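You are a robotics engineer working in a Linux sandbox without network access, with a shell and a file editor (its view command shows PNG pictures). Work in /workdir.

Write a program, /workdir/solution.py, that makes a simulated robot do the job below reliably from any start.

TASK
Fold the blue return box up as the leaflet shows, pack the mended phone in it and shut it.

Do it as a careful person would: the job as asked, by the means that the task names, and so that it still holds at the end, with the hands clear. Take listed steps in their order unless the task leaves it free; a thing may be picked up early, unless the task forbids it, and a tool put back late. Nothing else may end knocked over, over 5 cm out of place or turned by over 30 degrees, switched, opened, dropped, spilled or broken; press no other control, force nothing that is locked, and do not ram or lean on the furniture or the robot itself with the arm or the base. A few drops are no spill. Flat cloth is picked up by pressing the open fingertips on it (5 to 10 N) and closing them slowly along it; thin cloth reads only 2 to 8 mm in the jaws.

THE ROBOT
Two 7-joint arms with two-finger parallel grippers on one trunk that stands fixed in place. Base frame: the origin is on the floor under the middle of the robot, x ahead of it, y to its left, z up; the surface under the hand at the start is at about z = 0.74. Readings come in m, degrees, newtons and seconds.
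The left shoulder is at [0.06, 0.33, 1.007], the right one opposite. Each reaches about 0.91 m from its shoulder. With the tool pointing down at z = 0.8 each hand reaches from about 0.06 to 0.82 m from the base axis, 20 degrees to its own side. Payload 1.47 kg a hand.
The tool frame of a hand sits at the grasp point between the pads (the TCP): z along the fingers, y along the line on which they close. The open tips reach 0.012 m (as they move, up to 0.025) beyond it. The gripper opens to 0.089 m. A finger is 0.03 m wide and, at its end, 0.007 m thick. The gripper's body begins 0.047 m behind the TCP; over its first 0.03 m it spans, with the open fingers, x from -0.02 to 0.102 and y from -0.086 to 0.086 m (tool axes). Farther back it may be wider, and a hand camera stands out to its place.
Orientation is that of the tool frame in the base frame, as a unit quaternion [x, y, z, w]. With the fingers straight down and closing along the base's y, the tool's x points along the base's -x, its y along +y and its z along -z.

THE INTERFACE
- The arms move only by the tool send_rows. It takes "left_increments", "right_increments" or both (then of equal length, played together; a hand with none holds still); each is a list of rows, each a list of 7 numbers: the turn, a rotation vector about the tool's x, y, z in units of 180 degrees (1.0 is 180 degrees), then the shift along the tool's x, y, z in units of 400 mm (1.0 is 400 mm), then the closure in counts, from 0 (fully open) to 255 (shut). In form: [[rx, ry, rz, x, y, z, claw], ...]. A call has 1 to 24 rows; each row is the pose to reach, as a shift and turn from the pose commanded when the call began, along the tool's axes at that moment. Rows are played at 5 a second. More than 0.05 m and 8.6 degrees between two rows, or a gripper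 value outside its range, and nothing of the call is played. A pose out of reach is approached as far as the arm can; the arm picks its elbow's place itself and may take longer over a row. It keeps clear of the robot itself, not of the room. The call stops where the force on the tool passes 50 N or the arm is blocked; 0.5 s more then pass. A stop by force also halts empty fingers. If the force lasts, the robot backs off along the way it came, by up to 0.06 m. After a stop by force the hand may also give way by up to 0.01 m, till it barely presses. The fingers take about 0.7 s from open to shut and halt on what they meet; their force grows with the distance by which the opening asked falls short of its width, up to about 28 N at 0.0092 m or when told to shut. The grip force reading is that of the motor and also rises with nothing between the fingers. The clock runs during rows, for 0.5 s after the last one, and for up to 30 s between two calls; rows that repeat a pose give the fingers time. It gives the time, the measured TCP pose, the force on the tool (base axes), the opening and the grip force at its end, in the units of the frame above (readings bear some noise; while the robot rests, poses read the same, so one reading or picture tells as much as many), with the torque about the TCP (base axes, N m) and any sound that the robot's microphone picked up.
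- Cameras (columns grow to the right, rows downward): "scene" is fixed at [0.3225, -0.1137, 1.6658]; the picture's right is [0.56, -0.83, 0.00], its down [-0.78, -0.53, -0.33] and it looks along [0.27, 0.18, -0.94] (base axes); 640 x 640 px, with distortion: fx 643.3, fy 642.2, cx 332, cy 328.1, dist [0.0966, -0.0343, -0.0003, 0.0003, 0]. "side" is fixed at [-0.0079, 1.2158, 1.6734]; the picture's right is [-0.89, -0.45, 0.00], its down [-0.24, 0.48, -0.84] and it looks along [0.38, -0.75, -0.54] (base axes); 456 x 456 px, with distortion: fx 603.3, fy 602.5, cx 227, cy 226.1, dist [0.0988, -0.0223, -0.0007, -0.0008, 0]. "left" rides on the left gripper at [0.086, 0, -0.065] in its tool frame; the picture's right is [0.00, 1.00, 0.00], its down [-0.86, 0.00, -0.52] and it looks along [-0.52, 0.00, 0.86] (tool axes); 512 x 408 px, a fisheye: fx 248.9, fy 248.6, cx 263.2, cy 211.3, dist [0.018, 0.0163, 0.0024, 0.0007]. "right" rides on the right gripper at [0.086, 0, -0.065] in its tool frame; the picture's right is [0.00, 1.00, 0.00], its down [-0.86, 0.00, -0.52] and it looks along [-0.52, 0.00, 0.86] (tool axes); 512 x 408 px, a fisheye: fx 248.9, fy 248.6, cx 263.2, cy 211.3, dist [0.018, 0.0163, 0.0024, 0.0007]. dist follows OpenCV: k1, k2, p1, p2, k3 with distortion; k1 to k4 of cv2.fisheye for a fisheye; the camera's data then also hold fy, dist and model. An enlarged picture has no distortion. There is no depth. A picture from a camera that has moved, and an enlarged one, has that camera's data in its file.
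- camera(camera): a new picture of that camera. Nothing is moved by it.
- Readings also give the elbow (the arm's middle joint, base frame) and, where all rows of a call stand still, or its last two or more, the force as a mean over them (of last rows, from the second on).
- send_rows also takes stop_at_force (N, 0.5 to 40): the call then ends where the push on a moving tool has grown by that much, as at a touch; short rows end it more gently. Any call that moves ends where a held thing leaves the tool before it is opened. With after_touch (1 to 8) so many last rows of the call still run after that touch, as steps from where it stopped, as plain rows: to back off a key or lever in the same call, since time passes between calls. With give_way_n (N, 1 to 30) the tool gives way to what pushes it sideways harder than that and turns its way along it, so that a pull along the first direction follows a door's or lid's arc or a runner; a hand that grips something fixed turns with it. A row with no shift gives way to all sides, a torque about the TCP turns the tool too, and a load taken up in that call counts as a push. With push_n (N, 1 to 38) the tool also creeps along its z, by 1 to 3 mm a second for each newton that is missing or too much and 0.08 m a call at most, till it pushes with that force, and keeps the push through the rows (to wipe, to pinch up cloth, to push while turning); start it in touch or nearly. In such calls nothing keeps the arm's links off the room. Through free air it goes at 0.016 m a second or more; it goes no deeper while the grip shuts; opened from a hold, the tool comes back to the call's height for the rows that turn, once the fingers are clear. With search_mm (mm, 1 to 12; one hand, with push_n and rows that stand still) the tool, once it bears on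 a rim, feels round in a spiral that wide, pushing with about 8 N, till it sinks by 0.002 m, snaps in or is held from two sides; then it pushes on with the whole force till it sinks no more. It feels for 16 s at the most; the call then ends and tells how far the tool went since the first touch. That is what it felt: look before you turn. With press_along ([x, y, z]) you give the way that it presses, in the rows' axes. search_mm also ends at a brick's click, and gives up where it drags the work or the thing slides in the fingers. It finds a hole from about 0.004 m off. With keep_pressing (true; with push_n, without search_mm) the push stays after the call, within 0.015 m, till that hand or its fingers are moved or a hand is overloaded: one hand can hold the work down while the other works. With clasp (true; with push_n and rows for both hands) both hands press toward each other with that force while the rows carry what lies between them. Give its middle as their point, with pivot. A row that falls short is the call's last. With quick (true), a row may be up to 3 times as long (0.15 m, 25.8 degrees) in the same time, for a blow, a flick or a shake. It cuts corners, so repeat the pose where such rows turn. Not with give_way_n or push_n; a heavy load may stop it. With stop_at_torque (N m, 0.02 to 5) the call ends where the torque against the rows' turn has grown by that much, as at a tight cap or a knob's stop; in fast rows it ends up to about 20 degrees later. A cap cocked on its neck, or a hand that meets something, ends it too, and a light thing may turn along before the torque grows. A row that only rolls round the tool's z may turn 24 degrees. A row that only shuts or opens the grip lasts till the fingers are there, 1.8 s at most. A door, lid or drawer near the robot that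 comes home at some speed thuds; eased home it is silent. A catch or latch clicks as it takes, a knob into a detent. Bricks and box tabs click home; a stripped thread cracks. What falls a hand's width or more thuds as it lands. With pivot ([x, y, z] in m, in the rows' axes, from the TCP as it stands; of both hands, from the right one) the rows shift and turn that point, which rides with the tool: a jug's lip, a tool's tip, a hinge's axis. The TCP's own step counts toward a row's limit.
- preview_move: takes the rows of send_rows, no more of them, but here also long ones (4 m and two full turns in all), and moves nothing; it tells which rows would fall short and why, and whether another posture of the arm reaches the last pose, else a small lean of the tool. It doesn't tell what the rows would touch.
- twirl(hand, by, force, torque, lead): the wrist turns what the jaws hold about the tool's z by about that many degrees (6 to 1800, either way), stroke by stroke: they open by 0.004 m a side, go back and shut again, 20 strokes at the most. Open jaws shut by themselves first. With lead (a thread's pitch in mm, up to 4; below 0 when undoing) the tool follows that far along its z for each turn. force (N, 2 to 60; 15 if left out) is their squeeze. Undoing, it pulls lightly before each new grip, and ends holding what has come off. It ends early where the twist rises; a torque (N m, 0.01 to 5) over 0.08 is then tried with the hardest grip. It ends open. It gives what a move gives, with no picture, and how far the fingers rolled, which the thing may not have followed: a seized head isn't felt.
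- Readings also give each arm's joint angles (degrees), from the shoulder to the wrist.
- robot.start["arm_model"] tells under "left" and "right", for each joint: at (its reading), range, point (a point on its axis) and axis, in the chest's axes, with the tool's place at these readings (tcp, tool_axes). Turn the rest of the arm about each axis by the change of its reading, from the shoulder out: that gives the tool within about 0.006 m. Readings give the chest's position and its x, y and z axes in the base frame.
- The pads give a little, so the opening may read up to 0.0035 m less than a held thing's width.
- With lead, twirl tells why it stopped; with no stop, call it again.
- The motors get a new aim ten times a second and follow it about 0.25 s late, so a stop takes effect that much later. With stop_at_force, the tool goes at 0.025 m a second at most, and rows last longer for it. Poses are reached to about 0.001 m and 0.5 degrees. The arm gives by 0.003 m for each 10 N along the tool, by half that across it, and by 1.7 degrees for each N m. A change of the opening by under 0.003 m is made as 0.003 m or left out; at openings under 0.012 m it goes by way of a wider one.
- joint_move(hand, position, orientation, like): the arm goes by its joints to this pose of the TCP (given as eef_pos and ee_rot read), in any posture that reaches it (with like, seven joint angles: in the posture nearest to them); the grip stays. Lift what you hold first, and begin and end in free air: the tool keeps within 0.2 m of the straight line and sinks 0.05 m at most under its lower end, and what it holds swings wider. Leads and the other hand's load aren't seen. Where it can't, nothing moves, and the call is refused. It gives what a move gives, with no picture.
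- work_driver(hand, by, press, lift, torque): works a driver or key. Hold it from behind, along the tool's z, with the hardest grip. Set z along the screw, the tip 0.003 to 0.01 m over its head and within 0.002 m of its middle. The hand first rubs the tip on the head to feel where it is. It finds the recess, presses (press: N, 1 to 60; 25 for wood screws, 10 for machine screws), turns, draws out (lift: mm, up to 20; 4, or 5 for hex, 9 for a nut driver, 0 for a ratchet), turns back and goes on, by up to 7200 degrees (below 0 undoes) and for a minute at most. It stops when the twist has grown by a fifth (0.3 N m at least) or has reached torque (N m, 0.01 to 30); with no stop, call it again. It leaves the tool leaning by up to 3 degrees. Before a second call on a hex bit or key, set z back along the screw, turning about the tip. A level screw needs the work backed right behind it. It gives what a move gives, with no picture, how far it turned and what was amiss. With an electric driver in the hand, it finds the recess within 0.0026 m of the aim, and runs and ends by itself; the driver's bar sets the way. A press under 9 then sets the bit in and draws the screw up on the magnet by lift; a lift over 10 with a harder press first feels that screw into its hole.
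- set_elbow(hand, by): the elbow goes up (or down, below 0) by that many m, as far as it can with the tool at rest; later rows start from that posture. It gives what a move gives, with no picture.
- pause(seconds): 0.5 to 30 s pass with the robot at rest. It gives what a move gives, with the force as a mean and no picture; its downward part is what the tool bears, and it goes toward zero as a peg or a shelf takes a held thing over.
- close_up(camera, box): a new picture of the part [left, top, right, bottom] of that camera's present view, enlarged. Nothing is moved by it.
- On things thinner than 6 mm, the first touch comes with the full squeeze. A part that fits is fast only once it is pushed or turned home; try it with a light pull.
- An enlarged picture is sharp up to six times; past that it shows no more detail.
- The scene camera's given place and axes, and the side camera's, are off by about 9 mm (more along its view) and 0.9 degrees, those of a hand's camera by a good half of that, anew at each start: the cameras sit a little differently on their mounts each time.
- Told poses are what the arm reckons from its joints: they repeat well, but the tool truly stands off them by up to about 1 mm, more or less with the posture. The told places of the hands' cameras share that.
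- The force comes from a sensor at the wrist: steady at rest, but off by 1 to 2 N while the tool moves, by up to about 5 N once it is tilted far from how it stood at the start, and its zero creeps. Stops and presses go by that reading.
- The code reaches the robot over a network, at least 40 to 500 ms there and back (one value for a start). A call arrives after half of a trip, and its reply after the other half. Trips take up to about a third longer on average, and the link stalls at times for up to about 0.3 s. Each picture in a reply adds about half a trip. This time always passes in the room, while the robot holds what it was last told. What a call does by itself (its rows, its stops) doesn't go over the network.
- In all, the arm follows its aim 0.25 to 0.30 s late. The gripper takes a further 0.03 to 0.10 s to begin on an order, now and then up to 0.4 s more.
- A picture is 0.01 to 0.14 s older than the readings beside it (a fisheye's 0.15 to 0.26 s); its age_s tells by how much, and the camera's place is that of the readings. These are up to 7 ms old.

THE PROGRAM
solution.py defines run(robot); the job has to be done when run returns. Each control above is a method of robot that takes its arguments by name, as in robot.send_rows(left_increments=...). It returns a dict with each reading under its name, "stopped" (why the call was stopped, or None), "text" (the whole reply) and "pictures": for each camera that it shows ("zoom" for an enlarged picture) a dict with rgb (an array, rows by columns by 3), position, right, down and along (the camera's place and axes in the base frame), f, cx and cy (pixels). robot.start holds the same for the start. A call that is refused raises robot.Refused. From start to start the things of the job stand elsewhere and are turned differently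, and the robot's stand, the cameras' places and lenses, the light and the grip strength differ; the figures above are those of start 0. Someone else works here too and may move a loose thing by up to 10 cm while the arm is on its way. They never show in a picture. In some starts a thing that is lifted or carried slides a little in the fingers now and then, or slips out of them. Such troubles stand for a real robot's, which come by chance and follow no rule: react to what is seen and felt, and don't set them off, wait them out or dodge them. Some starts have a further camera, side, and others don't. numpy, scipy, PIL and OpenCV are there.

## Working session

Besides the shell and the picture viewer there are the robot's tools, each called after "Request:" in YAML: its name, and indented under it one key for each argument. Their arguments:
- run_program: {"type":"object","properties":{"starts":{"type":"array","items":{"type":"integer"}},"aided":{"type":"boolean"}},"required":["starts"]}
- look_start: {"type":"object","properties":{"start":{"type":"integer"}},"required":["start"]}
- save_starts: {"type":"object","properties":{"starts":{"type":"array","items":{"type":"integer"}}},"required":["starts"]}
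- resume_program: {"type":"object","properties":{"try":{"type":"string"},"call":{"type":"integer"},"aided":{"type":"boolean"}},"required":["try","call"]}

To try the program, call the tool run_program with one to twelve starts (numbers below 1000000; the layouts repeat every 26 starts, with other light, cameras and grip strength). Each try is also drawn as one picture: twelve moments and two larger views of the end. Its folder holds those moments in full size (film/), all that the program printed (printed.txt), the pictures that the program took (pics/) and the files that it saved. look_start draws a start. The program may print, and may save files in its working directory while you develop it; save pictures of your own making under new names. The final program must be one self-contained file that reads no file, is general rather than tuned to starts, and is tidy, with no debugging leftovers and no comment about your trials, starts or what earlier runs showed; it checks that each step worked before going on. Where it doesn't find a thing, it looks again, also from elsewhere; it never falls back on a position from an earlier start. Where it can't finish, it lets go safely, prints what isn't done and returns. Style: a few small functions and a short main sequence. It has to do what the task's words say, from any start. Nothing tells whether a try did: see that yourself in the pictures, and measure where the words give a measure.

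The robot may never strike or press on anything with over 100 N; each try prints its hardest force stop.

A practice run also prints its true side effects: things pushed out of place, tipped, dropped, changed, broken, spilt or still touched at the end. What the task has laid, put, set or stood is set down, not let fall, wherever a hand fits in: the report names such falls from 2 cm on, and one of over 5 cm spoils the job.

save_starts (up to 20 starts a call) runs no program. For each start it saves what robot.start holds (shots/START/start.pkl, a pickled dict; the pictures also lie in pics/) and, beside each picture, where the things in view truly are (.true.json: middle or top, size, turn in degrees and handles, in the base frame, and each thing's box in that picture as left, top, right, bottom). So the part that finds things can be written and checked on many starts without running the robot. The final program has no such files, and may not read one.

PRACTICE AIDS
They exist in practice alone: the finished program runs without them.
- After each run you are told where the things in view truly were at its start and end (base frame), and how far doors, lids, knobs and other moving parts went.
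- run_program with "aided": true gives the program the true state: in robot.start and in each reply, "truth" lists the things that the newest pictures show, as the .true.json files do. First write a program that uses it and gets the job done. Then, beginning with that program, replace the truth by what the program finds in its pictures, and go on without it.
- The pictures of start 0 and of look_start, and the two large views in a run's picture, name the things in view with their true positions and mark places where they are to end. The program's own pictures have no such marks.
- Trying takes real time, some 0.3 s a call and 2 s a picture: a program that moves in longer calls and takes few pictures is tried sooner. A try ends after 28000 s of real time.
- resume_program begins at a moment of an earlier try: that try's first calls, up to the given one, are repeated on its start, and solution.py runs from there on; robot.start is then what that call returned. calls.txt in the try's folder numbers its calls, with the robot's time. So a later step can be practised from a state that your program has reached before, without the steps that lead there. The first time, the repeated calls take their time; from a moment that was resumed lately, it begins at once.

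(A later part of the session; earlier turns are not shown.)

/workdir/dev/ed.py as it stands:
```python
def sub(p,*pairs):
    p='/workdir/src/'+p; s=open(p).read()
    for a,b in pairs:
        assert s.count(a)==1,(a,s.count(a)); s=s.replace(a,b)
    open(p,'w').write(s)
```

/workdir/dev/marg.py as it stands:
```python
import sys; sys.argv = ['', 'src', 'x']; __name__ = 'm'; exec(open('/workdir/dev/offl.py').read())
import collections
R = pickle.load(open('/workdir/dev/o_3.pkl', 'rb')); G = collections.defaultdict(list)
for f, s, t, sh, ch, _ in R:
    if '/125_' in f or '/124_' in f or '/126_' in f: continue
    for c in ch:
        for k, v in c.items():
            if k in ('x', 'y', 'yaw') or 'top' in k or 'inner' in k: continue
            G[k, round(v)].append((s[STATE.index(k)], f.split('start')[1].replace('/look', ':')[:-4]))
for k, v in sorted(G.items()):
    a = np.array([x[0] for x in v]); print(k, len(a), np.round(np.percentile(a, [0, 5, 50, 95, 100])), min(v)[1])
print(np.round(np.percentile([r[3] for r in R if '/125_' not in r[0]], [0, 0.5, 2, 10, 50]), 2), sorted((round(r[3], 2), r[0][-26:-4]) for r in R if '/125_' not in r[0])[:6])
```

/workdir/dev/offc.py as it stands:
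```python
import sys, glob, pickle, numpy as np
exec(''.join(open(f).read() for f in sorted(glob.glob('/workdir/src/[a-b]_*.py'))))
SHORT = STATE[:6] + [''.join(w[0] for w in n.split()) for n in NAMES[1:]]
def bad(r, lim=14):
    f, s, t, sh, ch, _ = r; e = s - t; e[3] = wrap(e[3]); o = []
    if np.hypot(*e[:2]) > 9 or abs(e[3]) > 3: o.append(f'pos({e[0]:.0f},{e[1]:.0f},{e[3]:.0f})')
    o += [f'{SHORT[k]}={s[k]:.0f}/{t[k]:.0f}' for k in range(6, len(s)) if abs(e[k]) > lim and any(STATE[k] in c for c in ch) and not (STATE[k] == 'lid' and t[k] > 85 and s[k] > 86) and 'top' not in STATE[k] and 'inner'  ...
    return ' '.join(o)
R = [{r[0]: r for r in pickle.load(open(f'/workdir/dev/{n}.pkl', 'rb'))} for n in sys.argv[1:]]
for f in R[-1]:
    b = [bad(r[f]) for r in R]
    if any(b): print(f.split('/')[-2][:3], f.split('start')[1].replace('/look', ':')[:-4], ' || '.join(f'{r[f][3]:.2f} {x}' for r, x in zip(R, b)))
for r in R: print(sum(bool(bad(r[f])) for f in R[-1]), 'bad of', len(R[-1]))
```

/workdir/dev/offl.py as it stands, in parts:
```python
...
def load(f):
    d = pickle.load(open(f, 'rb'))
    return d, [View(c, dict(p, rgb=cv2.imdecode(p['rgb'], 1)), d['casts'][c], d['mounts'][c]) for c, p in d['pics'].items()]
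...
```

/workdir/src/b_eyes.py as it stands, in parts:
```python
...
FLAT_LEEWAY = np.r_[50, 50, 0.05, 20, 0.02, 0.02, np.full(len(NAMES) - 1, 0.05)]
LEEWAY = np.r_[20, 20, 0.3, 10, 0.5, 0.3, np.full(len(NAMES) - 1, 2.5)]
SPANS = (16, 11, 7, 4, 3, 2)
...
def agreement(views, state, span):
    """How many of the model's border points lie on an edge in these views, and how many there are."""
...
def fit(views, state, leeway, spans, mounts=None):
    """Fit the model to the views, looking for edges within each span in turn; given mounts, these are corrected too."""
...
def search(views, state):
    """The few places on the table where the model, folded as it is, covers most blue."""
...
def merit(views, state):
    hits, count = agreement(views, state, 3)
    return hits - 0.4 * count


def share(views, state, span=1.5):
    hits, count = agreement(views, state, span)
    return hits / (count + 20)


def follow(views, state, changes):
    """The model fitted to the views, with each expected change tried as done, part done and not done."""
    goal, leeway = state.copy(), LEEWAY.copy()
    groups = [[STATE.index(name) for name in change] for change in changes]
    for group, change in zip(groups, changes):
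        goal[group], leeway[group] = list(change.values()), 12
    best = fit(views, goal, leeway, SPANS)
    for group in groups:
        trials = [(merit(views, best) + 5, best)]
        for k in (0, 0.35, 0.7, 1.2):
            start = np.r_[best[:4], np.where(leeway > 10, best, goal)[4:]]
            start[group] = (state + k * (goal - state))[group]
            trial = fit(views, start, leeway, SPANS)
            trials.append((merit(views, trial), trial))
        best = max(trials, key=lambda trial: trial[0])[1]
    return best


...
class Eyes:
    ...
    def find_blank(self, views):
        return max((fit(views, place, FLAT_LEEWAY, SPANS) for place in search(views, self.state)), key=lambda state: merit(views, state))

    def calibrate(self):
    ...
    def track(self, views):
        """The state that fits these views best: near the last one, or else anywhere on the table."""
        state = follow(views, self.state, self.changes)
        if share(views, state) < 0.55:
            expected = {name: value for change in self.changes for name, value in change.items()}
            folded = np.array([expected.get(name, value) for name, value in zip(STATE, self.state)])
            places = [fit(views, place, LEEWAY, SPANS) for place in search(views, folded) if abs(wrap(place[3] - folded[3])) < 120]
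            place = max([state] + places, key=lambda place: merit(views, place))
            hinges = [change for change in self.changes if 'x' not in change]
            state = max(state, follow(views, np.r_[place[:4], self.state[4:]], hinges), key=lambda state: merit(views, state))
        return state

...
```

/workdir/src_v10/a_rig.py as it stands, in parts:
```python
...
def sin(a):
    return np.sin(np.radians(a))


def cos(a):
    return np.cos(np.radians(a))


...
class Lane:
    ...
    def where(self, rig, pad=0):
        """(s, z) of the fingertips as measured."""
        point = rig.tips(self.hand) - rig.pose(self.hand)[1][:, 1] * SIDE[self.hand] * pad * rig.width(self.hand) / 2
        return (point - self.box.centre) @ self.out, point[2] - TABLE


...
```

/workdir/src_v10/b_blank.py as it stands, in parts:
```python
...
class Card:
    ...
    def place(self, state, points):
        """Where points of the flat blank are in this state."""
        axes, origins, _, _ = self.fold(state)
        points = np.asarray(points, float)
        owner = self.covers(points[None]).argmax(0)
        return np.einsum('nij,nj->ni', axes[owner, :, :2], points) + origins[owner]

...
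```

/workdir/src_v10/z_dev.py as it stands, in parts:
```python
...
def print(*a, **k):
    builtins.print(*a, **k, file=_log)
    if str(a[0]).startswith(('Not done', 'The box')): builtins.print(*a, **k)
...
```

```bash
cd /workdir && python3 - <<'E'
exec(open('dev/ed.py').read())
sub('b_eyes.py',('''        trials = [(merit(views, best) + 5, best)]
        for k in (0, 0.35, 0.7, 1.2):
            start = np.r_[best[:4], np.where(leeway > 10, best, goal)[4:]]
            start[group] = (state + k * (goal - state))[group]
            trial = fit(views, start, leeway, SPANS)
            trials.append((merit(views, trial), trial))
        best = max(trials, key=lambda trial: trial[0])[1]
    return best
''','''        starts = np.tile(np.r_[best[:4], np.where(leeway > 10, best, goal)[4:]], (4, 1))
        starts[:, group] = state[group] + np.outer((0, 0.35, 0.7, 1.2), (goal - state)[group])
        rival = likeliest(views, [fit(views, start, leeway, SPANS) for start in starts])
        blend = rival.copy()
        blend[group] = best[group]      # so that the rival cannot win by a better fit of the other panels
        best = likeliest(views, [best, blend])
        if merit(views, rival) > merit(views, best) + 5:
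            best = rival
    return best
'''),
('''def share(views, state, span=1.5):
    hits, count = agreement(views, state, span)
''','''def likeliest(views, states):
    return max(states, key=lambda state: merit(views, state))


def share(views, state):
    hits, count = agreement(views, state, 1.5)
'''),
('''        return max((fit(views, place, FLAT_LEEWAY, SPANS) for place in search(views, self.state)), key=lambda state: merit(views, state))
''','''        return likeliest(views, [fit(views, place, FLAT_LEEWAY, SPANS) for place in search(views, self.state)])
'''),
('''            place = max([state] + places, key=lambda place: merit(views, place))
''','''            place = likeliest(views, [state] + places)
'''),
('''            state = max(state, follow(views, np.r_[place[:4], self.state[4:]], hinges), key=lambda state: merit(views, state))
''','''            state = likeliest(views, [state, follow(views, np.r_[place[:4], self.state[4:]], hinges)])
'''))
E
grep -n "share(" src/*.py | grep -v "def share" | cut -c1-140; export OMP_NUM_THREADS=1 OPENBLAS_NUM_THREADS=1; python3 dev/offl.py src o_4; python3 dev/offc.py o_old o_3 o_4; sed -i 's/o_3.pkl/o_4.pkl/' dev/marg.py; python3 dev/marg.py | grep -v "tilt\|ear', -18\|ear', 90"
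```

```text
src/b_eyes.py:219:            if min(share([view], self.state) for view in views) > 0.35:
src/b_eyes.py:236:        if share(views, state) < 0.55:
src/b_eyes.py:251:        if share(views, state) < 0.3 and not at_work(self.rig):
src/b_eyes.py:257:        if share(views, state) < 0.3:
src/z_dev.py:47:    if _count[0] > n: print(f'{self.rig.read["time"]:.0f}s LOOK{n} {share(self.views, b.state):.2f}', brief(b.state), errs(b
1185 mean time 0.388017139908017 max 3.090528255999999
119 217:036 0.50 row=38/90 || 0.50 row=38/90 || 0.57 
119 217:037 0.57 row=69/90 || 0.57 row=69/90 || 0.57 row=69/90
125 224:041 0.39 low=95/14 || 0.39 low=95/14 || 0.39 low=95/14
125 225:038 0.56 lfe=87/16 || 0.57  || 0.57 
125 225:042 0.30 lfe=89/16 || 0.30 lfe=89/16 || 0.30 lfe=89/16
125 225:046 0.10 pos(-11,-34,5) lfe=90/16 low=29/1 || 0.10 pos(-11,-35,4) lfe=89/16 low=29/1 || 0.10 pos(-10,-35,4) lfe=88/16 low=29/1
125 225:050 0.10 pos(-11,-34,5) lfe=90/16 low=29/1 || 0.10 pos(-11,-34,5) lfe=90/16 low=29/1 || 0.10 pos(-11,-34,5) lfe=90/16 low=29/1
126 226:052 0.58 tf=28/53 || 0.58 tf=28/53 || 0.61 
128 4004:029 0.66 bw=60/11 || 0.66 bw=60/11 || 0.66 bw=60/11
128 4004:041 0.51 rlw=32/86 || 0.49  || 0.49 
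128 4004:042 0.51 rlw=33/86 || 0.50  || 0.50 
128 4004:043 0.56 rlw=46/86 || 0.52  || 0.52 
128 4011:035 0.59 low=86/51 || 0.59 low=86/51 || 0.59 low=86/51
13 bad of 1185
9 bad of 1185
7 bad of 1185
('back wall', 11) 28 [11. 11. 12. 13. 60.] 217:020
('back wall', 77) 27 [76. 77. 79. 80. 80.] 211:029
('back wall', 80) 27 [76. 78. 80. 81. 82.] 4011:028
('back wall', 90) 67 [88. 89. 90. 92. 92.] 217:037
('front wall', 70) 27 [60. 64. 71. 75. 75.] 211:025
('front wall', 88) 27 [86. 86. 89. 91. 91.] 230:025
('left back ear', 83) 27 [79. 80. 83. 85. 85.] 217:028
('left front ear', 83) 27 [73. 77. 82. 88. 92.] 217:028
('left lid wing', 86) 26 [85. 87. 91. 93. 94.] 222:044
('left outer wall', 10) 27 [ 6.  7. 10. 14. 15.] 222:035
('left outer wall', 45) 12 [85. 86. 88. 89. 89.] 4013:030
('left outer wall', 51) 9 [47. 62. 88. 89. 89.] 217:031
('left outer wall', 90) 35 [51. 85. 88. 89. 90.] 217:030
('lid', -37) 26 [-45. -44. -40. -36. -36.] 215:041
('lid', -21) 82 [-29. -27. -22. -18. -15.] 219:040
('lid', 0) 1 [-5. -5. -5. -5. -5.] 4004:029
('lid', 4) 26 [ 3.  3.  6. 10. 12.] 4011:052
('lid', 9) 27 [ 8.  9. 11. 13. 13.] 4007:028
('lid', 91) 26 [90. 90. 91. 92. 92.] 4013:047
('right back ear', 83) 26 [79. 80. 82. 84. 84.] 4010:040
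('right front ear', 83) 26 [72. 73. 78. 83. 85.] 221:036
('right lid wing', 86) 29 [84. 85. 87. 90. 91.] 215:039
('right outer wall', 10) 26 [ 7.  8. 10. 13. 21.] 222:041
('right outer wall', 45) 12 [81. 81. 88. 89. 89.] 4004:040
('right outer wall', 51) 5 [69. 73. 87. 88. 88.] 217:037
('right outer wall', 90) 31 [81. 84. 88. 89. 90.] 4004:040
('tuck flap', 45) 26 [37. 38. 44. 50. 54.] 211:050
('tuck flap', 53) 26 [51. 51. 54. 56. 56.] 4009:043
('tuck flap', 88) 26 [88. 88. 88. 88. 88.] 208:051
[0.36 0.41 0.47 0.56 0.65] [(np.float64(0.36), '/128_start4014/look030'), (np.float64(0.39), '/128_start4011/look037'), (np.float64(0.39), '/128_start4012/look027'), (np.float64(0.39), 's/114_start230/look027'), (np.float64(0.4), '/128_start4011/look028'), (np.float64(0.4), '/128_start4011/look036')]
```

```bash
cd /workdir && cat > dev/sh3.py <<'E'
import sys; sys.argv = ['', 'src', 'x']; __name__ = 'm'; exec(open('/workdir/dev/offl.py').read())
R = sorted(pickle.load(open('/workdir/dev/o_4.pkl', 'rb')), key=lambda r: r[3]); rng = np.random.default_rng(0)
def sh(v, s, span): h, c = agreement(v, s, span); return h / (c + 20)
for f, s, *_ in R[:16]:
    d, v = load(f); print(f[-27:-4], d['tag'][4:18], f'{sh(v, s, 1.5):.2f} {sh(v, s, 3):.2f}')
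W = []
for f, s, *_ in R[20::15]:
    d, v = load(f); w = s.copy(); a = rng.uniform(0, 360); w[:2] += 40 * np.array([cos(a), sin(a)]); w[3] += rng.normal() * 12; w = fit(v, w, LEEWAY, SPANS)
    if np.hypot(*(w - s)[:2]) > 10: W.append((sh(v, w, 1.5), sh(v, w, 3)))
print(len(W), np.round(np.percentile(W, [50, 75, 90, 100], axis=0).T, 2))
E
python3 dev/sh3.py
```

```text
ns/125_start225/look046 <lambda><see_t 0.10 0.15
ns/125_start225/look050 <lambda><see_t 0.10 0.15
ns/125_start225/look042 <lambda><see_t 0.30 0.38
s/128_start4014/look030 raise_back<see 0.36 0.50
s/128_start4011/look037 fold_side<see_ 0.39 0.53
ns/125_start224/look041 <lambda><see_t 0.39 0.52
s/128_start4012/look027 raise_back<see 0.39 0.58
ns/114_start230/look027 raise_back<see 0.39 0.50
ns/125_start224/look042 fold_side<see_ 0.40 0.54
s/128_start4011/look028 raise_back<see 0.40 0.50
s/128_start4011/look036 <lambda><see_t 0.40 0.56
s/128_start4011/look030 <lambda><see_t 0.41 0.58
ns/114_start215/look028 raise_back<see 0.41 0.58
ns/124_start223/look055 <lambda><see_t 0.42 0.59
ns/125_start224/look050 fold_side<see_ 0.42 0.56
s/128_start4011/look034 fold_side<see_ 0.42 0.56
77 [[0.06 0.09 0.15 0.26]
 [0.09 0.14 0.19 0.33]]
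```

```bash
cd /workdir && python3 - <<'E'
exec(open('dev/ed.py').read())
sub('b_eyes.py',('''        if share(views, state) < 0.3:
            raise''','''        if share(views, state) < 0.25:
            raise'''))
E
rm -rf src_v11; cp -r src src_v11; python3 dev/final.py && python3 dev/lint.py && python3 dev/mock.py | tail -5; cp solution.py final_v4.py; wc -l solution.py; grep -n "log(\|TRUTH\|open(\|pickle" solution.py; awk 'length>140' solution.py | wc -l
```

```text
The box is folded and shut, with the phone in it.
mock ok 364 calls 780 s
1212 solution.py
0
grep: log.txt: No such file or directory
```

Request:
run_program:
  starts: [4016,4017,4018,4019,4020,4021,4022,4023,4024,4025,4026,4027]

```text
start 4016: the program ran to its end; ended at 855 s after 492 calls; force stops 0; side effects: none; picture: runs/129_start4016/film.png
truly, at the start (base frame, m): blue return box middle [0.511, -0.035, 0.741], turned -45.0 degrees; mended phone middle [0.466, -0.258, 0.748], turned 35.0 degrees; blue return box inside top [0.514, -0.032, 0.743], turned -45.0 degrees; blue return box left back ear middle [0.483, 0.106, 0.741], turned to 0.0 degrees (shut 90.0, open 0.0); blue return box left inner wall middle [0.387, 0.091, 0.741], turned to 0.0 degrees (shut 90.0, open 0.0); blue return box left wall top middle [0.406, 0.072, 0.741], turned to 0.0 degrees (shut 90.0, open 0.0); blue return box left outer wall middle [0.425, 0.052, 0.741], turned to -0.0 degrees (shut 90.0, open 0.0); blue return box left lid wing middle [0.552, 0.152, 0.741], turned to 0.0 degrees (shut 90.0, open 0.0); blue return box left front ear middle [0.371, -0.006, 0.741], turned to -0.0 degrees (shut 90.0, open 0.0); blue return box back wall middle [0.568, 0.022, 0.741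], turned to -0.0 degrees (shut 90.0, open 0.0); blue return box lid middle [0.624, 0.077, 0.741], turned to -0.0 degrees (shut 90.0, open 0.0); blue return box front wall middle [0.454, -0.091, 0.741], turned to 0.0 degrees (shut 90.0, open 0.0); blue return box tuck flap middle [0.678, 0.13, 0.741], turned to -0.0 degrees (shut 90.0, open 0.0); blue return box right front ear middle [0.539, -0.176, 0.741], turned to -0.0 degrees (shut 90.0, open 0.0); blue return box right back ear middle [0.651, -0.064, 0.741], turned to 0.0 degrees (shut 90.0, open 0.0); blue return box right lid wing middle [0.699, 0.004, 0.741], turned to 0.0 degrees (shut 90.0, open 0.0)
truly, at the end (base frame, m): blue return box middle [0.501, 0.008, 0.741], turned 1.0 degrees; mended phone middle [0.505, 0.012, 0.751], turned 92.0 degrees; blue return box inside top [0.501, 0.012, 0.743], turned 1.0 degrees; blue return box back wall middle [0.501, 0.064, 0.766], turned to 91.1 degrees (shut 90.0, open 0.0); blue return box front wall middle [0.502, -0.049, 0.765], turned to 89.4 degrees (shut 90.0, open 0.0); blue return box tuck flap middle [0.502, -0.046, 0.764], turned to 88.2 degrees (shut 90.0, open 0.0); blue return box left back ear middle [0.406, 0.038, 0.764], turned to 89.5 degrees (shut 90.0, open 0.0); blue return box left wall top middle [0.406, 0.006, 0.79], turned to 88.6 degrees (shut 90.0, open 0.0); blue return box lid middle [0.501, 0.008, 0.787], turned to 91.3 degrees (shut 90.0, open 0.0); blue return box left front ear middle [0.407, -0.026, 0.765], turned to 89.5 degrees (shut 90.0, open 0.0); blue return box left lid wing middle [0.414, 0.006, 0.77], turned to 88.6 degrees (shut 90.0, open 0.0); blue return box left inner wall middle [0.41, 0.006, 0.766], turned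 to 90.6 degrees (shut 90.0, open 0.0); blue return box left outer wall middle [0.403, 0.006, 0.766], turned to 89.4 degrees (shut 90.0, open 0.0); blue return box right back ear middle [0.596, 0.041, 0.764], turned to 89.5 degrees (shut 90.0, open 0.0); blue return box right wall top middle [0.597, 0.009, 0.789], turned to 92.2 degrees (shut 90.0, open 0.0); blue return box right front ear middle [0.597, -0.023, 0.765], turned to 89.5 degrees (shut 90.0, open 0.0)
truly, parts that move: blue return box left back ear turns from 90 (shut) to 0 (open) degrees: 0 at the start, -5.7 to 149.1 on the way, 89.5 at the end; blue return box left inner wall turns from 90 (shut) to 0 (open) degrees: 0 at the start, 0 to 109.7 on the way, 90.6 at the end; blue return box left wall top turns from 90 (shut) to 0 (open) degrees: 0 at the start, 0 to 99.1 on the way, 88.6 at the end; blue return box left outer wall turns from 90 (shut) to 0 (open) degrees: -0 at the start, -0 to 91 on the way, 89.4 at the end; blue return box left lid wing turns from 90 (shut) to 0 (open) degrees: 0 at the start, -0.1 to 143.1 on the way, 88.6 at the end; blue return box left front ear turns from 90 (shut) to 0 (open) degrees: -0 at the start, -27.9 to 139.9 on the way, 89.5 at the end; blue return box back wall turns from 90 (shut) to 0 (open) degrees: -0 at the start, -0.1 to 137.3 on the way, 91.1 at the end; blue return box lid turns from 90 (shut) to 0 (open) degrees: -0 at the start, -65.6 to 91.3 on the way, 91.3 at the end
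The box is folded and shut, with the phone in it.

start 4017: the program ran to its end; ended at 837 s after 490 calls; force stops 0; side effects: none; picture: runs/129_start4017/film.png
truly, at the start (base frame, m): blue return box middle [0.531, 0.088, 0.741], turned -44.0 degrees; mended phone middle [0.633, -0.233, 0.748], turned 131.0 degrees; blue return box inside top [0.534, 0.091, 0.743], turned -44.0 degrees; blue return box right front ear middle [0.562, -0.052, 0.741], turned to -0.0 degrees (shut 90.0, open 0.0); blue return box front wall middle [0.475, 0.03, 0.741], turned to 0.0 degrees (shut 90.0, open 0.0); blue return box left inner wall middle [0.403, 0.21, 0.741], turned to 0.0 degrees (shut 90.0, open 0.0); blue return box left wall top middle [0.423, 0.191, 0.741], turned to 0.0 degrees (shut 90.0, open 0.0); blue return box left outer wall middle [0.443, 0.173, 0.741], turned to 0.0 degrees (shut 90.0, open 0.0); blue return box left back ear middle [0.5, 0.228, 0.741], turned to 0.0 degrees (shut 90.0, open 0.0); blue return box left front ear middle [0.39, 0.113, 0.741], turned to -0.0 degrees (shut 90.0, open 0.0); blue return box right outer wall middle [0.619, 0.003, 0.741], turned to 0.0 degrees (shut 90.0, open 0.0); blue return box right wall top middle [0.639, -0.016, 0.741], turned to 0.0 degrees (shut 90.0, open 0.0); blue return box right inner wall middle [0.658, -0.035, 0.741], turned to 0.0 degrees (shut 90.0, open 0.0); blue return box left lid wing middle [0.567, 0.276, 0.741], turned to 0.0 degrees (shut 90.0, open 0.0); blue return box back wall middle [0.587, 0.146, 0.741], turned to -0.0 degrees (shut 90.0, open 0.0); blue return box lid middle [0.641, 0.203, 0.741], turned to -0.0 degrees (shut 90.0, open 0.0)
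truly, at the end (base frame, m): blue return box middle [0.506, 0.006, 0.741], turned -1.0 degrees; mended phone middle [0.512, 0.009, 0.751], turned 90.0 degrees; blue return box inside top [0.506, 0.01, 0.743], turned -1.0 degrees; blue return box back wall middle [0.507, 0.062, 0.766], turned to 91.2 degrees (shut 90.0, open 0.0); blue return box front wall middle [0.505, -0.051, 0.765], turned to 89.3 degrees (shut 90.0, open 0.0); blue return box tuck flap middle [0.506, -0.048, 0.764], turned to 88.2 degrees (shut 90.0, open 0.0); blue return box left back ear middle [0.411, 0.039, 0.764], turned to 89.5 degrees (shut 90.0, open 0.0); blue return box left wall top middle [0.411, 0.007, 0.79], turned to 86.9 degrees (shut 90.0, open 0.0); blue return box lid middle [0.506, 0.007, 0.787], turned to 91.3 degrees (shut 90.0, open 0.0); blue return box left front ear middle [0.41, -0.025, 0.765], turned to 89.5 degrees (shut 90.0, open 0.0); blue return box left lid wing middle [0.419, 0.007, 0.77], turned to 88.6 degrees (shut 90.0, open 0.0); blue return box left inner wall middle [0.415, 0.007, 0.766], turned to 92.2 degrees (shut 90.0, open 0.0); blue return box left outer wall middle [0.407, 0.007, 0.766], turned to 89.4 degrees (shut 90.0, open 0.0); blue return box right back ear middle [0.601, 0.036, 0.764], turned to 89.5 degrees (shut 90.0, open 0.0); blue return box right wall top middle [0.601, 0.005, 0.79], turned to 88.8 degrees (shut 90.0, open 0.0); blue return box right front ear middle [0.601, -0.027, 0.765], turned to 89.5 degrees (shut 90.0, open 0.0)
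truly, parts that move: blue return box right front ear turns from 90 (shut) to 0 (open) degrees: -0 at the start, -27.9 to 141 on the way, 89.5 at the end; blue return box front wall turns from 90 (shut) to 0 (open) degrees: 0 at the start, 0 to 146.5 on the way, 89.3 at the end; blue return box left inner wall turns from 90 (shut) to 0 (open) degrees: 0 at the start, 0 to 109.9 on the way, 92.2 at the end; blue return box left wall top turns from 90 (shut) to 0 (open) degrees: 0 at the start, 0 to 98.1 on the way, 86.9 at the end; blue return box left outer wall turns from 90 (shut) to 0 (open) degrees: 0 at the start, 0 to 90.6 on the way, 89.4 at the end; blue return box left back ear turns from 90 (shut) to 0 (open) degrees: 0 at the start, -3.7 to 146.1 on the way, 89.5 at the end; blue return box left front ear turns from 90 (shut) to 0 (open) degrees: -0 at the start, -27.9 to 143.7 on the way, 89.5 at the end; blue return box right outer wall turns from 90 (shut) to 0 (open) degrees: 0 at the start, 0 to 90.5 on the way, 89.4 at the end
The box is folded and shut, with the phone in it.

start 4018: the program ran to its end; ended at 872 s after 521 calls; force stops 0; side effects: none; picture: runs/129_start4018/film.png
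truly, at the start (base frame, m): blue return box middle [0.588, 0.087, 0.741], turned -111.0 degrees; mended phone middle [0.635, -0.26, 0.748], turned 120.0 degrees; blue return box inside top [0.592, 0.085, 0.743], turned -111.0 degrees; blue return box right inner wall middle [0.524, -0.078, 0.741], turned to 0.0 degrees (shut 90.0, open 0.0); blue return box right wall top middle [0.534, -0.053, 0.741], turned to 0.0 degrees (shut 90.0, open 0.0); blue return box right front ear middle [0.471, 0.004, 0.741], turned to -0.0 degrees (shut 90.0, open 0.0); blue return box right outer wall middle [0.544, -0.028, 0.741], turned to 0.0 degrees (shut 90.0, open 0.0); blue return box front wall middle [0.514, 0.116, 0.741], turned to 0.0 degrees (shut 90.0, open 0.0); blue return box left front ear middle [0.558, 0.227, 0.741], turned to -0.0 degrees (shut 90.0, open 0.0); blue return box right back ear middle [0.619, -0.053, 0.741], turned to 0.0 degrees (shut 90.0, open 0.0); blue return box left outer wall middle [0.633, 0.201, 0.741], turned to 0.0 degrees (shut 90.0, open 0.0); blue return box left wall top middle [0.643, 0.226, 0.741], turned to 0.0 degrees (shut 90.0, open 0.0); blue return box left inner wall middle [0.652, 0.251, 0.741], turned to 0.0 degrees (shut 90.0, open 0.0); blue return box right lid wing middle [0.701, -0.069, 0.741], turned to 0.0 degrees (shut 90.0, open 0.0); blue return box back wall middle [0.664, 0.057, 0.741], turned to -0.0 degrees (shut 90.0, open 0.0); blue return box left back ear middle [0.705, 0.169, 0.741], turned to 0.0 degrees (shut 90.0, open 0.0)
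truly, at the end (base frame, m): blue return box middle [0.553, 0.006, 0.741], turned 0.0 degrees; mended phone middle [0.557, 0.008, 0.751], turned 90.0 degrees; blue return box inside top [0.553, 0.01, 0.743], turned 0.0 degrees; blue return box left back ear middle [0.458, 0.038, 0.764], turned to 89.5 degrees (shut 90.0, open 0.0); blue return box back wall middle [0.553, 0.062, 0.766], turned to 91.1 degrees (shut 90.0, open 0.0); blue return box left wall top middle [0.458, 0.007, 0.79], turned to 85.4 degrees (shut 90.0, open 0.0); blue return box left front ear middle [0.458, -0.026, 0.765], turned to 89.5 degrees (shut 90.0, open 0.0); blue return box front wall middle [0.553, -0.051, 0.765], turned to 89.4 degrees (shut 90.0, open 0.0); blue return box tuck flap middle [0.553, -0.048, 0.764], turned to 88.1 degrees (shut 90.0, open 0.0); blue return box left lid wing middle [0.466, 0.006, 0.77], turned to 88.6 degrees (shut 90.0, open 0.0); blue return box left inner wall middle [0.462, 0.007, 0.767], turned to 93.7 degrees (shut 90.0, open 0.0); blue return box left outer wall middle [0.454, 0.007, 0.766], turned to 89.4 degrees (shut 90.0, open 0.0); blue return box lid middle [0.553, 0.007, 0.787], turned to 91.3 degrees (shut 90.0, open 0.0); blue return box right back ear middle [0.648, 0.037, 0.764], turned to 89.5 degrees (shut 90.0, open 0.0); blue return box right wall top middle [0.648, 0.005, 0.79], turned to 89.7 degrees (shut 90.0, open 0.0); blue return box right front ear middle [0.648, -0.027, 0.765], turned to 89.5 degrees (shut 90.0, open 0.0)
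truly, parts that move: blue return box right inner wall turns from 90 (shut) to 0 (open) degrees: 0 at the start, 0 to 109.9 on the way, 89.4 at the end; blue return box right wall top turns from 90 (shut) to 0 (open) degrees: 0 at the start, 0 to 98.7 on the way, 89.7 at the end; blue return box right front ear turns from 90 (shut) to 0 (open) degrees: -0 at the start, -46.7 to 148.3 on the way, 89.5 at the end; blue return box right outer wall turns from 90 (shut) to 0 (open) degrees: 0 at the start, 0 to 90.6 on the way, 89.4 at the end; blue return box front wall turns from 90 (shut) to 0 (open) degrees: 0 at the start, 0 to 151.1 on the way, 89.4 at the end; blue return box left front ear turns from 90 (shut) to 0 (open) degrees: -0 at the start, -46.7 to 142.1 on the way, 89.5 at the end; blue return box right back ear turns from 90 (shut) to 0 (open) degrees: 0 at the start, -3.9 to 143.6 on the way, 89.5 at the end; blue return box left outer wall turns from 90 (shut) to 0 (open) degrees: 0 at the start, -0.1 to 90.9 on the way, 89.4 at the end
The box is folded and shut, with the phone in it.

start 4019: the program ran to its end; ended at 787 s after 493 calls; force stops 0; side effects: none; picture: runs/129_start4019/film.png
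truly, at the start (base frame, m): blue return box middle [0.684, 0.02, 0.741], turned 62.0 degrees; mended phone middle [0.673, -0.272, 0.748], turned 119.0 degrees; blue return box inside top [0.68, 0.022, 0.743], turned 62.0 degrees; blue return box tuck flap middle [0.477, 0.13, 0.741], turned to -0.0 degrees (shut 90.0, open 0.0); blue return box lid middle [0.543, 0.095, 0.741], turned to -0.0 degrees (shut 90.0, open 0.0); blue return box left lid wing middle [0.492, 0.003, 0.741], turned to 0.0 degrees (shut 90.0, open 0.0); blue return box right lid wing middle [0.59, 0.187, 0.741], turned to 0.0 degrees (shut 90.0, open 0.0); blue return box back wall middle [0.612, 0.058, 0.741], turned to -0.0 degrees (shut 90.0, open 0.0); blue return box left back ear middle [0.558, -0.048, 0.741], turned to 0.0 degrees (shut 90.0, open 0.0); blue return box right back ear middle [0.67, 0.162, 0.741], turned to 0.0 degrees (shut 90.0, open 0.0); blue return box left outer wall middle [0.626, -0.088, 0.741], turned to 0.0 degrees (shut 90.0, open 0.0); blue return box left wall top middle [0.613, -0.113, 0.741], turned to 0.0 degrees (shut 90.0, open 0.0); blue return box right outer wall middle [0.741, 0.128, 0.741], turned to -0.0 degrees (shut 90.0, open 0.0); blue return box left inner wall middle [0.601, -0.136, 0.741], turned to 0.0 degrees (shut 90.0, open 0.0); blue return box right wall top middle [0.754, 0.152, 0.741], turned to 0.0 degrees (shut 90.0, open 0.0); blue return box right inner wall middle [0.767, 0.176, 0.741], turned to 0.0 degrees (shut 90.0, open 0.0)
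truly, at the end (base frame, m): blue return box middle [0.565, 0.01, 0.741], turned 0.0 degrees; mended phone middle [0.57, 0.013, 0.751], turned 90.0 degrees; blue return box inside top [0.565, 0.014, 0.743], turned 0.0 degrees; blue return box left back ear middle [0.47, 0.042, 0.764], turned to 89.5 degrees (shut 90.0, open 0.0); blue return box left wall top middle [0.47, 0.01, 0.79], turned to 89.0 degrees (shut 90.0, open 0.0); blue return box back wall middle [0.566, 0.066, 0.766], turned to 91.2 degrees (shut 90.0, open 0.0); blue return box left front ear middle [0.47, -0.022, 0.765], turned to 89.5 degrees (shut 90.0, open 0.0); blue return box front wall middle [0.565, -0.047, 0.765], turned to 89.3 degrees (shut 90.0, open 0.0); blue return box left lid wing middle [0.478, 0.01, 0.77], turned to 88.6 degrees (shut 90.0, open 0.0); blue return box tuck flap middle [0.565, -0.044, 0.764], turned to 88.2 degrees (shut 90.0, open 0.0); blue return box left outer wall middle [0.467, 0.01, 0.766], turned to 89.4 degrees (shut 90.0, open 0.0); blue return box left inner wall middle [0.474, 0.01, 0.766], turned to 90.2 degrees (shut 90.0, open 0.0); blue return box lid middle [0.565, 0.01, 0.787], turned to 91.2 degrees (shut 90.0, open 0.0); blue return box right back ear middle [0.661, 0.041, 0.764], turned to 89.5 degrees (shut 90.0, open 0.0); blue return box right wall top middle [0.661, 0.009, 0.79], turned to 90.1 degrees (shut 90.0, open 0.0); blue return box right front ear middle [0.66, -0.023, 0.765], turned to 89.5 degrees (shut 90.0, open 0.0)
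truly, parts that move: blue return box tuck flap turns from 90 (shut) to 0 (open) degrees: -0 at the start, -2.8 to 110.9 on the way, 88.2 at the end; blue return box lid turns from 90 (shut) to 0 (open) degrees: -0 at the start, -66.6 to 91.2 on the way, 91.2 at the end; blue return box left lid wing turns from 90 (shut) to 0 (open) degrees: 0 at the start, 0 to 144.9 on the way, 88.6 at the end; blue return box right lid wing turns from 90 (shut) to 0 (open) degrees: 0 at the start, 0 to 145.8 on the way, 88.6 at the end; blue return box back wall turns from 90 (shut) to 0 (open) degrees: -0 at the start, -0 to 137 on the way, 91.2 at the end; blue return box left back ear turns from 90 (shut) to 0 (open) degrees: 0 at the start, -5.1 to 146.4 on the way, 89.5 at the end; blue return box right back ear turns from 90 (shut) to 0 (open) degrees: 0 at the start, -5.1 to 143.9 on the way, 89.5 at the end; blue return box left outer wall turns from 90 (shut) to 0 (open) degrees: 0 at the start, -0.1 to 90.9 on the way, 89.4 at the end
The box is folded and shut, with the phone in it.

start 4020: the program ran to its end; ended at 876 s after 470 calls; force stops 0; side effects: none; picture: runs/129_start4020/film.png
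truly, at the start (base frame, m): blue return box middle [0.511, -0.057, 0.741], turned -39.0 degrees; mended phone middle [0.599, -0.307, 0.748], turned -75.0 degrees; blue return box inside top [0.514, -0.053, 0.743], turned -39.0 degrees; blue return box left back ear middle [0.467, 0.08, 0.741], turned to 0.0 degrees (shut 90.0, open 0.0); blue return box left lid wing middle [0.53, 0.134, 0.741], turned to 0.0 degrees (shut 90.0, open 0.0); blue return box left wall top middle [0.394, 0.037, 0.741], turned to 0.0 degrees (shut 90.0, open 0.0); blue return box left inner wall middle [0.373, 0.053, 0.741], turned to 0.0 degrees (shut 90.0, open 0.0); blue return box left outer wall middle [0.416, 0.02, 0.741], turned to -0.0 degrees (shut 90.0, open 0.0); blue return box back wall middle [0.562, 0.006, 0.741], turned to -0.0 degrees (shut 90.0, open 0.0); blue return box lid middle [0.611, 0.068, 0.741], turned to -0.0 degrees (shut 90.0, open 0.0); blue return box left front ear middle [0.369, -0.044, 0.741], turned to -0.0 degrees (shut 90.0, open 0.0); blue return box tuck flap middle [0.658, 0.127, 0.741], turned to -0.0 degrees (shut 90.0, open 0.0); blue return box front wall middle [0.461, -0.119, 0.741], turned to 0.0 degrees (shut 90.0, open 0.0); blue return box right front ear middle [0.555, -0.193, 0.741], turned to -0.0 degrees (shut 90.0, open 0.0); blue return box right lid wing middle [0.693, 0.005, 0.741], turned to 0.0 degrees (shut 90.0, open 0.0); blue return box right back ear middle [0.654, -0.069, 0.741], turned to 0.0 degrees (shut 90.0, open 0.0)
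truly, at the end (base frame, m): blue return box middle [0.5, 0.007, 0.741], turned 1.0 degrees; blue return box inside top [0.5, 0.011, 0.743], turned 1.0 degrees; blue return box back wall middle [0.499, 0.063, 0.766], turned to 91.2 degrees (shut 90.0, open 0.0); blue return box front wall middle [0.502, -0.049, 0.765], turned to 89.3 degrees (shut 90.0, open 0.0); blue return box tuck flap middle [0.502, -0.046, 0.764], turned to 88.2 degrees (shut 90.0, open 0.0); blue return box left back ear middle [0.405, 0.037, 0.764], turned to 89.5 degrees (shut 90.0, open 0.0); blue return box left wall top middle [0.405, 0.005, 0.79], turned to 87.6 degrees (shut 90.0, open 0.0); blue return box lid middle [0.5, 0.008, 0.787], turned to 91.2 degrees (shut 90.0, open 0.0); blue return box left front ear middle [0.406, -0.027, 0.765], turned to 89.5 degrees (shut 90.0, open 0.0); blue return box left lid wing middle [0.413, 0.005, 0.77], turned to 88.6 degrees (shut 90.0, open 0.0); blue return box left inner wall middle [0.409, 0.005, 0.766], turned to 91.5 degrees (shut 90.0, open 0.0); blue return box left outer wall middle [0.402, 0.005, 0.766], turned to 89.4 degrees (shut 90.0, open 0.0); blue return box right back ear middle [0.595, 0.041, 0.764], turned to 89.5 degrees (shut 90.0, open 0.0); blue return box right wall top middle [0.596, 0.01, 0.789], turned to 92.3 degrees (shut 90.0, open 0.0); blue return box right lid wing middle [0.588, 0.009, 0.77], turned to 88.6 degrees (shut 90.0, open 0.0); blue return box right inner wall middle [0.592, 0.01, 0.766], turned to 86.8 degrees (shut 90.0, open 0.0)
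truly, parts that move: blue return box left back ear turns from 90 (shut) to 0 (open) degrees: 0 at the start, -6.4 to 148.1 on the way, 89.5 at the end; blue return box left lid wing turns from 90 (shut) to 0 (open) degrees: 0 at the start, 0 to 145.8 on the way, 88.6 at the end; blue return box left wall top turns from 90 (shut) to 0 (open) degrees: 0 at the start, 0 to 98.6 on the way, 87.6 at the end; blue return box left inner wall turns from 90 (shut) to 0 (open) degrees: 0 at the start, 0 to 109.2 on the way, 91.5 at the end; blue return box left outer wall turns from 90 (shut) to 0 (open) degrees: -0 at the start, -0 to 90.7 on the way, 89.4 at the end; blue return box back wall turns from 90 (shut) to 0 (open) degrees: -0 at the start, -0.1 to 137.6 on the way, 91.2 at the end; blue return box lid turns from 90 (shut) to 0 (open) degrees: -0 at the start, -65.6 to 91.2 on the way, 91.2 at the end; blue return box left front ear turns from 90 (shut) to 0 (open) degrees: -0 at the start, -48.8 to 145.8 on the way, 89.5 at the end
The box is folded and shut, with the phone in it.

start 4021: the program ran to its end; ended at 873 s after 478 calls; force stops 0; side effects: none; picture: runs/129_start4021/film.png
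truly, at the start (base frame, m): blue return box middle [0.548, 0.087, 0.741], turned -11.0 degrees; mended phone middle [0.434, -0.169, 0.748], turned -131.0 degrees; blue return box inside top [0.549, 0.091, 0.743], turned -11.0 degrees; blue return box left back ear middle [0.445, 0.187, 0.741], turned to 0.0 degrees (shut 90.0, open 0.0); blue return box left outer wall middle [0.428, 0.11, 0.741], turned to 0.0 degrees (shut 90.0, open 0.0); blue return box left wall top middle [0.401, 0.115, 0.741], turned to 0.0 degrees (shut 90.0, open 0.0); blue return box left inner wall middle [0.374, 0.12, 0.741], turned to 0.0 degrees (shut 90.0, open 0.0); blue return box left lid wing middle [0.475, 0.265, 0.741], turned to 0.0 degrees (shut 90.0, open 0.0); blue return box back wall middle [0.563, 0.167, 0.741], turned to -0.0 degrees (shut 90.0, open 0.0); blue return box left front ear middle [0.416, 0.031, 0.741], turned to -0.0 degrees (shut 90.0, open 0.0); blue return box lid middle [0.577, 0.244, 0.741], turned to -0.0 degrees (shut 90.0, open 0.0); blue return box front wall middle [0.533, 0.008, 0.741], turned to 0.0 degrees (shut 90.0, open 0.0); blue return box tuck flap middle [0.591, 0.318, 0.741], turned to -0.0 degrees (shut 90.0, open 0.0); blue return box right back ear middle [0.68, 0.143, 0.741], turned to 0.0 degrees (shut 90.0, open 0.0); blue return box right lid wing middle [0.68, 0.227, 0.741], turned to 0.0 degrees (shut 90.0, open 0.0); blue return box right outer wall middle [0.668, 0.065, 0.741], turned to 0.0 degrees (shut 90.0, open 0.0)
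truly, at the end (base frame, m): blue return box middle [0.504, 0.002, 0.741], turned 1.0 degrees; mended phone middle [0.508, 0.001, 0.751], turned -88.0 degrees; blue return box inside top [0.504, 0.006, 0.743], turned 1.0 degrees; blue return box back wall middle [0.503, 0.058, 0.766], turned to 91.2 degrees (shut 90.0, open 0.0); blue return box front wall middle [0.506, -0.054, 0.765], turned to 89.3 degrees (shut 90.0, open 0.0); blue return box tuck flap middle [0.506, -0.051, 0.764], turned to 88.2 degrees (shut 90.0, open 0.0); blue return box left back ear middle [0.409, 0.032, 0.764], turned to 89.5 degrees (shut 90.0, open 0.0); blue return box left front ear middle [0.41, -0.032, 0.765], turned to 89.5 degrees (shut 90.0, open 0.0); blue return box left wall top middle [0.409, 0.001, 0.79], turned to 86.1 degrees (shut 90.0, open 0.0); blue return box lid middle [0.504, 0.003, 0.787], turned to 91.2 degrees (shut 90.0, open 0.0); blue return box left lid wing middle [0.417, 0.0, 0.77], turned to 88.7 degrees (shut 90.0, open 0.0); blue return box left inner wall middle [0.413, 0.001, 0.766], turned to 93.1 degrees (shut 90.0, open 0.0); blue return box left outer wall middle [0.406, 0.0, 0.766], turned to 89.4 degrees (shut 90.0, open 0.0); blue return box right back ear middle [0.599, 0.036, 0.764], turned to 89.5 degrees (shut 90.0, open 0.0); blue return box right wall top middle [0.6, 0.004, 0.789], turned to 93.1 degrees (shut 90.0, open 0.0); blue return box right front ear middle [0.6, -0.028, 0.765], turned to 89.5 degrees (shut 90.0, open 0.0)
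truly, parts that move: blue return box left back ear turns from 90 (shut) to 0 (open) degrees: 0 at the start, -5.4 to 148.8 on the way, 89.5 at the end; blue return box left outer wall turns from 90 (shut) to 0 (open) degrees: 0 at the start, 0 to 90.7 on the way, 89.4 at the end; blue return box left wall top turns from 90 (shut) to 0 (open) degrees: 0 at the start, 0 to 98.2 on the way, 86.1 at the end; blue return box left inner wall turns from 90 (shut) to 0 (open) degrees: 0 at the start, 0 to 109.5 on the way, 93.1 at the end; blue return box left lid wing turns from 90 (shut) to 0 (open) degrees: 0 at the start, 0 to 146.6 on the way, 88.7 at the end; blue return box back wall turns from 90 (shut) to 0 (open) degrees: -0 at the start, -0 to 137.1 on the way, 91.2 at the end; blue return box left front ear turns from 90 (shut) to 0 (open) degrees: -0 at the start, -45.4 to 142.6 on the way, 89.5 at the end; blue return box lid turns from 90 (shut) to 0 (open) degrees: -0 at the start, -66 to 91.2 on the way, 91.2 at the end
The box is folded and shut, with the phone in it.

start 4022: the program ran to its end; ended at 859 s after 516 calls; force stops 0; side effects: none; picture: runs/129_start4022/film.png
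truly, at the start (base frame, m): blue return box middle [0.489, -0.018, 0.741], turned 134.0 degrees; mended phone middle [0.581, -0.238, 0.748], turned 122.0 degrees; blue return box inside top [0.486, -0.021, 0.743], turned 134.0 degrees; blue return box left lid wing middle [0.444, -0.205, 0.741], turned to 0.0 degrees (shut 90.0, open 0.0); blue return box right outer wall middle [0.404, 0.07, 0.741], turned to 0.0 degrees (shut 90.0, open 0.0); blue return box right wall top middle [0.385, 0.09, 0.741], turned to 0.0 degrees (shut 90.0, open 0.0); blue return box right inner wall middle [0.367, 0.109, 0.741], turned to 0.0 degrees (shut 90.0, open 0.0); blue return box lid middle [0.373, -0.129, 0.741], turned to -0.0 degrees (shut 90.0, open 0.0); blue return box right back ear middle [0.349, 0.013, 0.741], turned to 0.0 degrees (shut 90.0, open 0.0); blue return box tuck flap middle [0.319, -0.18, 0.741], turned to -0.0 degrees (shut 90.0, open 0.0); blue return box left back ear middle [0.514, -0.159, 0.741], turned to 0.0 degrees (shut 90.0, open 0.0); blue return box right front ear middle [0.464, 0.123, 0.741], turned to -0.0 degrees (shut 90.0, open 0.0); blue return box back wall middle [0.43, -0.074, 0.741], turned to -0.0 degrees (shut 90.0, open 0.0); blue return box right lid wing middle [0.3, -0.054, 0.741], turned to 0.0 degrees (shut 90.0, open 0.0); blue return box front wall middle [0.547, 0.037, 0.741], turned to 0.0 degrees (shut 90.0, open 0.0); blue return box left outer wall middle [0.573, -0.107, 0.741], turned to -0.0 degrees (shut 90.0, open 0.0)
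truly, at the end (base frame, m): blue return box middle [0.472, 0.002, 0.741], turned 0.0 degrees; mended phone middle [0.475, 0.003, 0.751], turned 91.0 degrees; blue return box inside top [0.472, 0.006, 0.743], turned 0.0 degrees; blue return box back wall middle [0.472, 0.058, 0.766], turned to 91.2 degrees (shut 90.0, open 0.0); blue return box front wall middle [0.472, -0.054, 0.765], turned to 89.3 degrees (shut 90.0, open 0.0); blue return box tuck flap middle [0.472, -0.051, 0.764], turned to 88.3 degrees (shut 90.0, open 0.0); blue return box lid middle [0.472, 0.003, 0.787], turned to 91.2 degrees (shut 90.0, open 0.0); blue return box left back ear middle [0.377, 0.034, 0.764], turned to 89.5 degrees (shut 90.0, open 0.0); blue return box left front ear middle [0.377, -0.03, 0.765], turned to 89.5 degrees (shut 90.0, open 0.0); blue return box left wall top middle [0.377, 0.002, 0.79], turned to 88.1 degrees (shut 90.0, open 0.0); blue return box right back ear middle [0.567, 0.034, 0.764], turned to 89.5 degrees (shut 90.0, open 0.0); blue return box right front ear middle [0.567, -0.03, 0.765], turned to 89.5 degrees (shut 90.0, open 0.0); blue return box left lid wing middle [0.384, 0.002, 0.77], turned to 88.6 degrees (shut 90.0, open 0.0); blue return box right wall top middle [0.567, 0.003, 0.789], turned to 92.5 degrees (shut 90.0, open 0.0); blue return box left inner wall middle [0.38, 0.002, 0.766], turned to 91.0 degrees (shut 90.0, open 0.0); blue return box left outer wall middle [0.373, 0.002, 0.766], turned to 89.4 degrees (shut 90.0, open 0.0)
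truly, parts that move: blue return box left lid wing turns from 90 (shut) to 0 (open) degrees: 0 at the start, 0 to 143.6 on the way, 88.6 at the end; blue return box right outer wall turns from 90 (shut) to 0 (open) degrees: 0 at the start, 0 to 90.6 on the way, 89.4 at the end; blue return box right wall top turns from 90 (shut) to 0 (open) degrees: 0 at the start, 0 to 98.9 on the way, 92.5 at the end; blue return box right inner wall turns from 90 (shut) to 0 (open) degrees: 0 at the start, 0 to 110.5 on the way, 86.7 at the end; blue return box lid turns from 90 (shut) to 0 (open) degrees: -0 at the start, -64.8 to 91.2 on the way, 91.2 at the end; blue return box right back ear turns from 90 (shut) to 0 (open) degrees: 0 at the start, -5 to 145.1 on the way, 89.5 at the end; blue return box tuck flap turns from 90 (shut) to 0 (open) degrees: -0 at the start, -0.6 to 114.5 on the way, 88.3 at the end; blue return box left back ear turns from 90 (shut) to 0 (open) degrees: 0 at the start, -5 to 145.3 on the way, 89.5 at the end
The box is folded and shut, with the phone in it.

start 4023: the program ran to its end; ended at 995 s after 526 calls; force stops 0; side effects: none; picture: runs/129_start4023/film.png
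truly, at the start (base frame, m): blue return box middle [0.439, -0.015, 0.741], turned -131.0 degrees; mended phone middle [0.414, -0.251, 0.748], turned -118.0 degrees; blue return box inside top [0.442, -0.018, 0.743], turned -131.0 degrees; blue return box left front ear middle [0.457, 0.127, 0.741], turned to -0.0 degrees (shut 90.0, open 0.0); blue return box left outer wall middle [0.519, 0.078, 0.741], turned to 0.0 degrees (shut 90.0, open 0.0); blue return box left wall top middle [0.537, 0.099, 0.741], turned to 0.0 degrees (shut 90.0, open 0.0); blue return box front wall middle [0.378, 0.037, 0.741], turned to 0.0 degrees (shut 90.0, open 0.0); blue return box left inner wall middle [0.554, 0.119, 0.741], turned to 0.0 degrees (shut 90.0, open 0.0); blue return box left back ear middle [0.577, 0.024, 0.741], turned to 0.0 degrees (shut 90.0, open 0.0); blue return box back wall middle [0.501, -0.067, 0.741], turned to -0.0 degrees (shut 90.0, open 0.0); blue return box right front ear middle [0.301, -0.054, 0.741], turned to -0.0 degrees (shut 90.0, open 0.0); blue return box left lid wing middle [0.63, -0.04, 0.741], turned to 0.0 degrees (shut 90.0, open 0.0); blue return box right outer wall middle [0.36, -0.108, 0.741], turned to 0.0 degrees (shut 90.0, open 0.0); blue return box right back ear middle [0.422, -0.157, 0.741], turned to 0.0 degrees (shut 90.0, open 0.0); blue return box right lid wing middle [0.494, -0.199, 0.741], turned to 0.0 degrees (shut 90.0, open 0.0); blue return box lid middle [0.561, -0.119, 0.741], turned to -0.0 degrees (shut 90.0, open 0.0)
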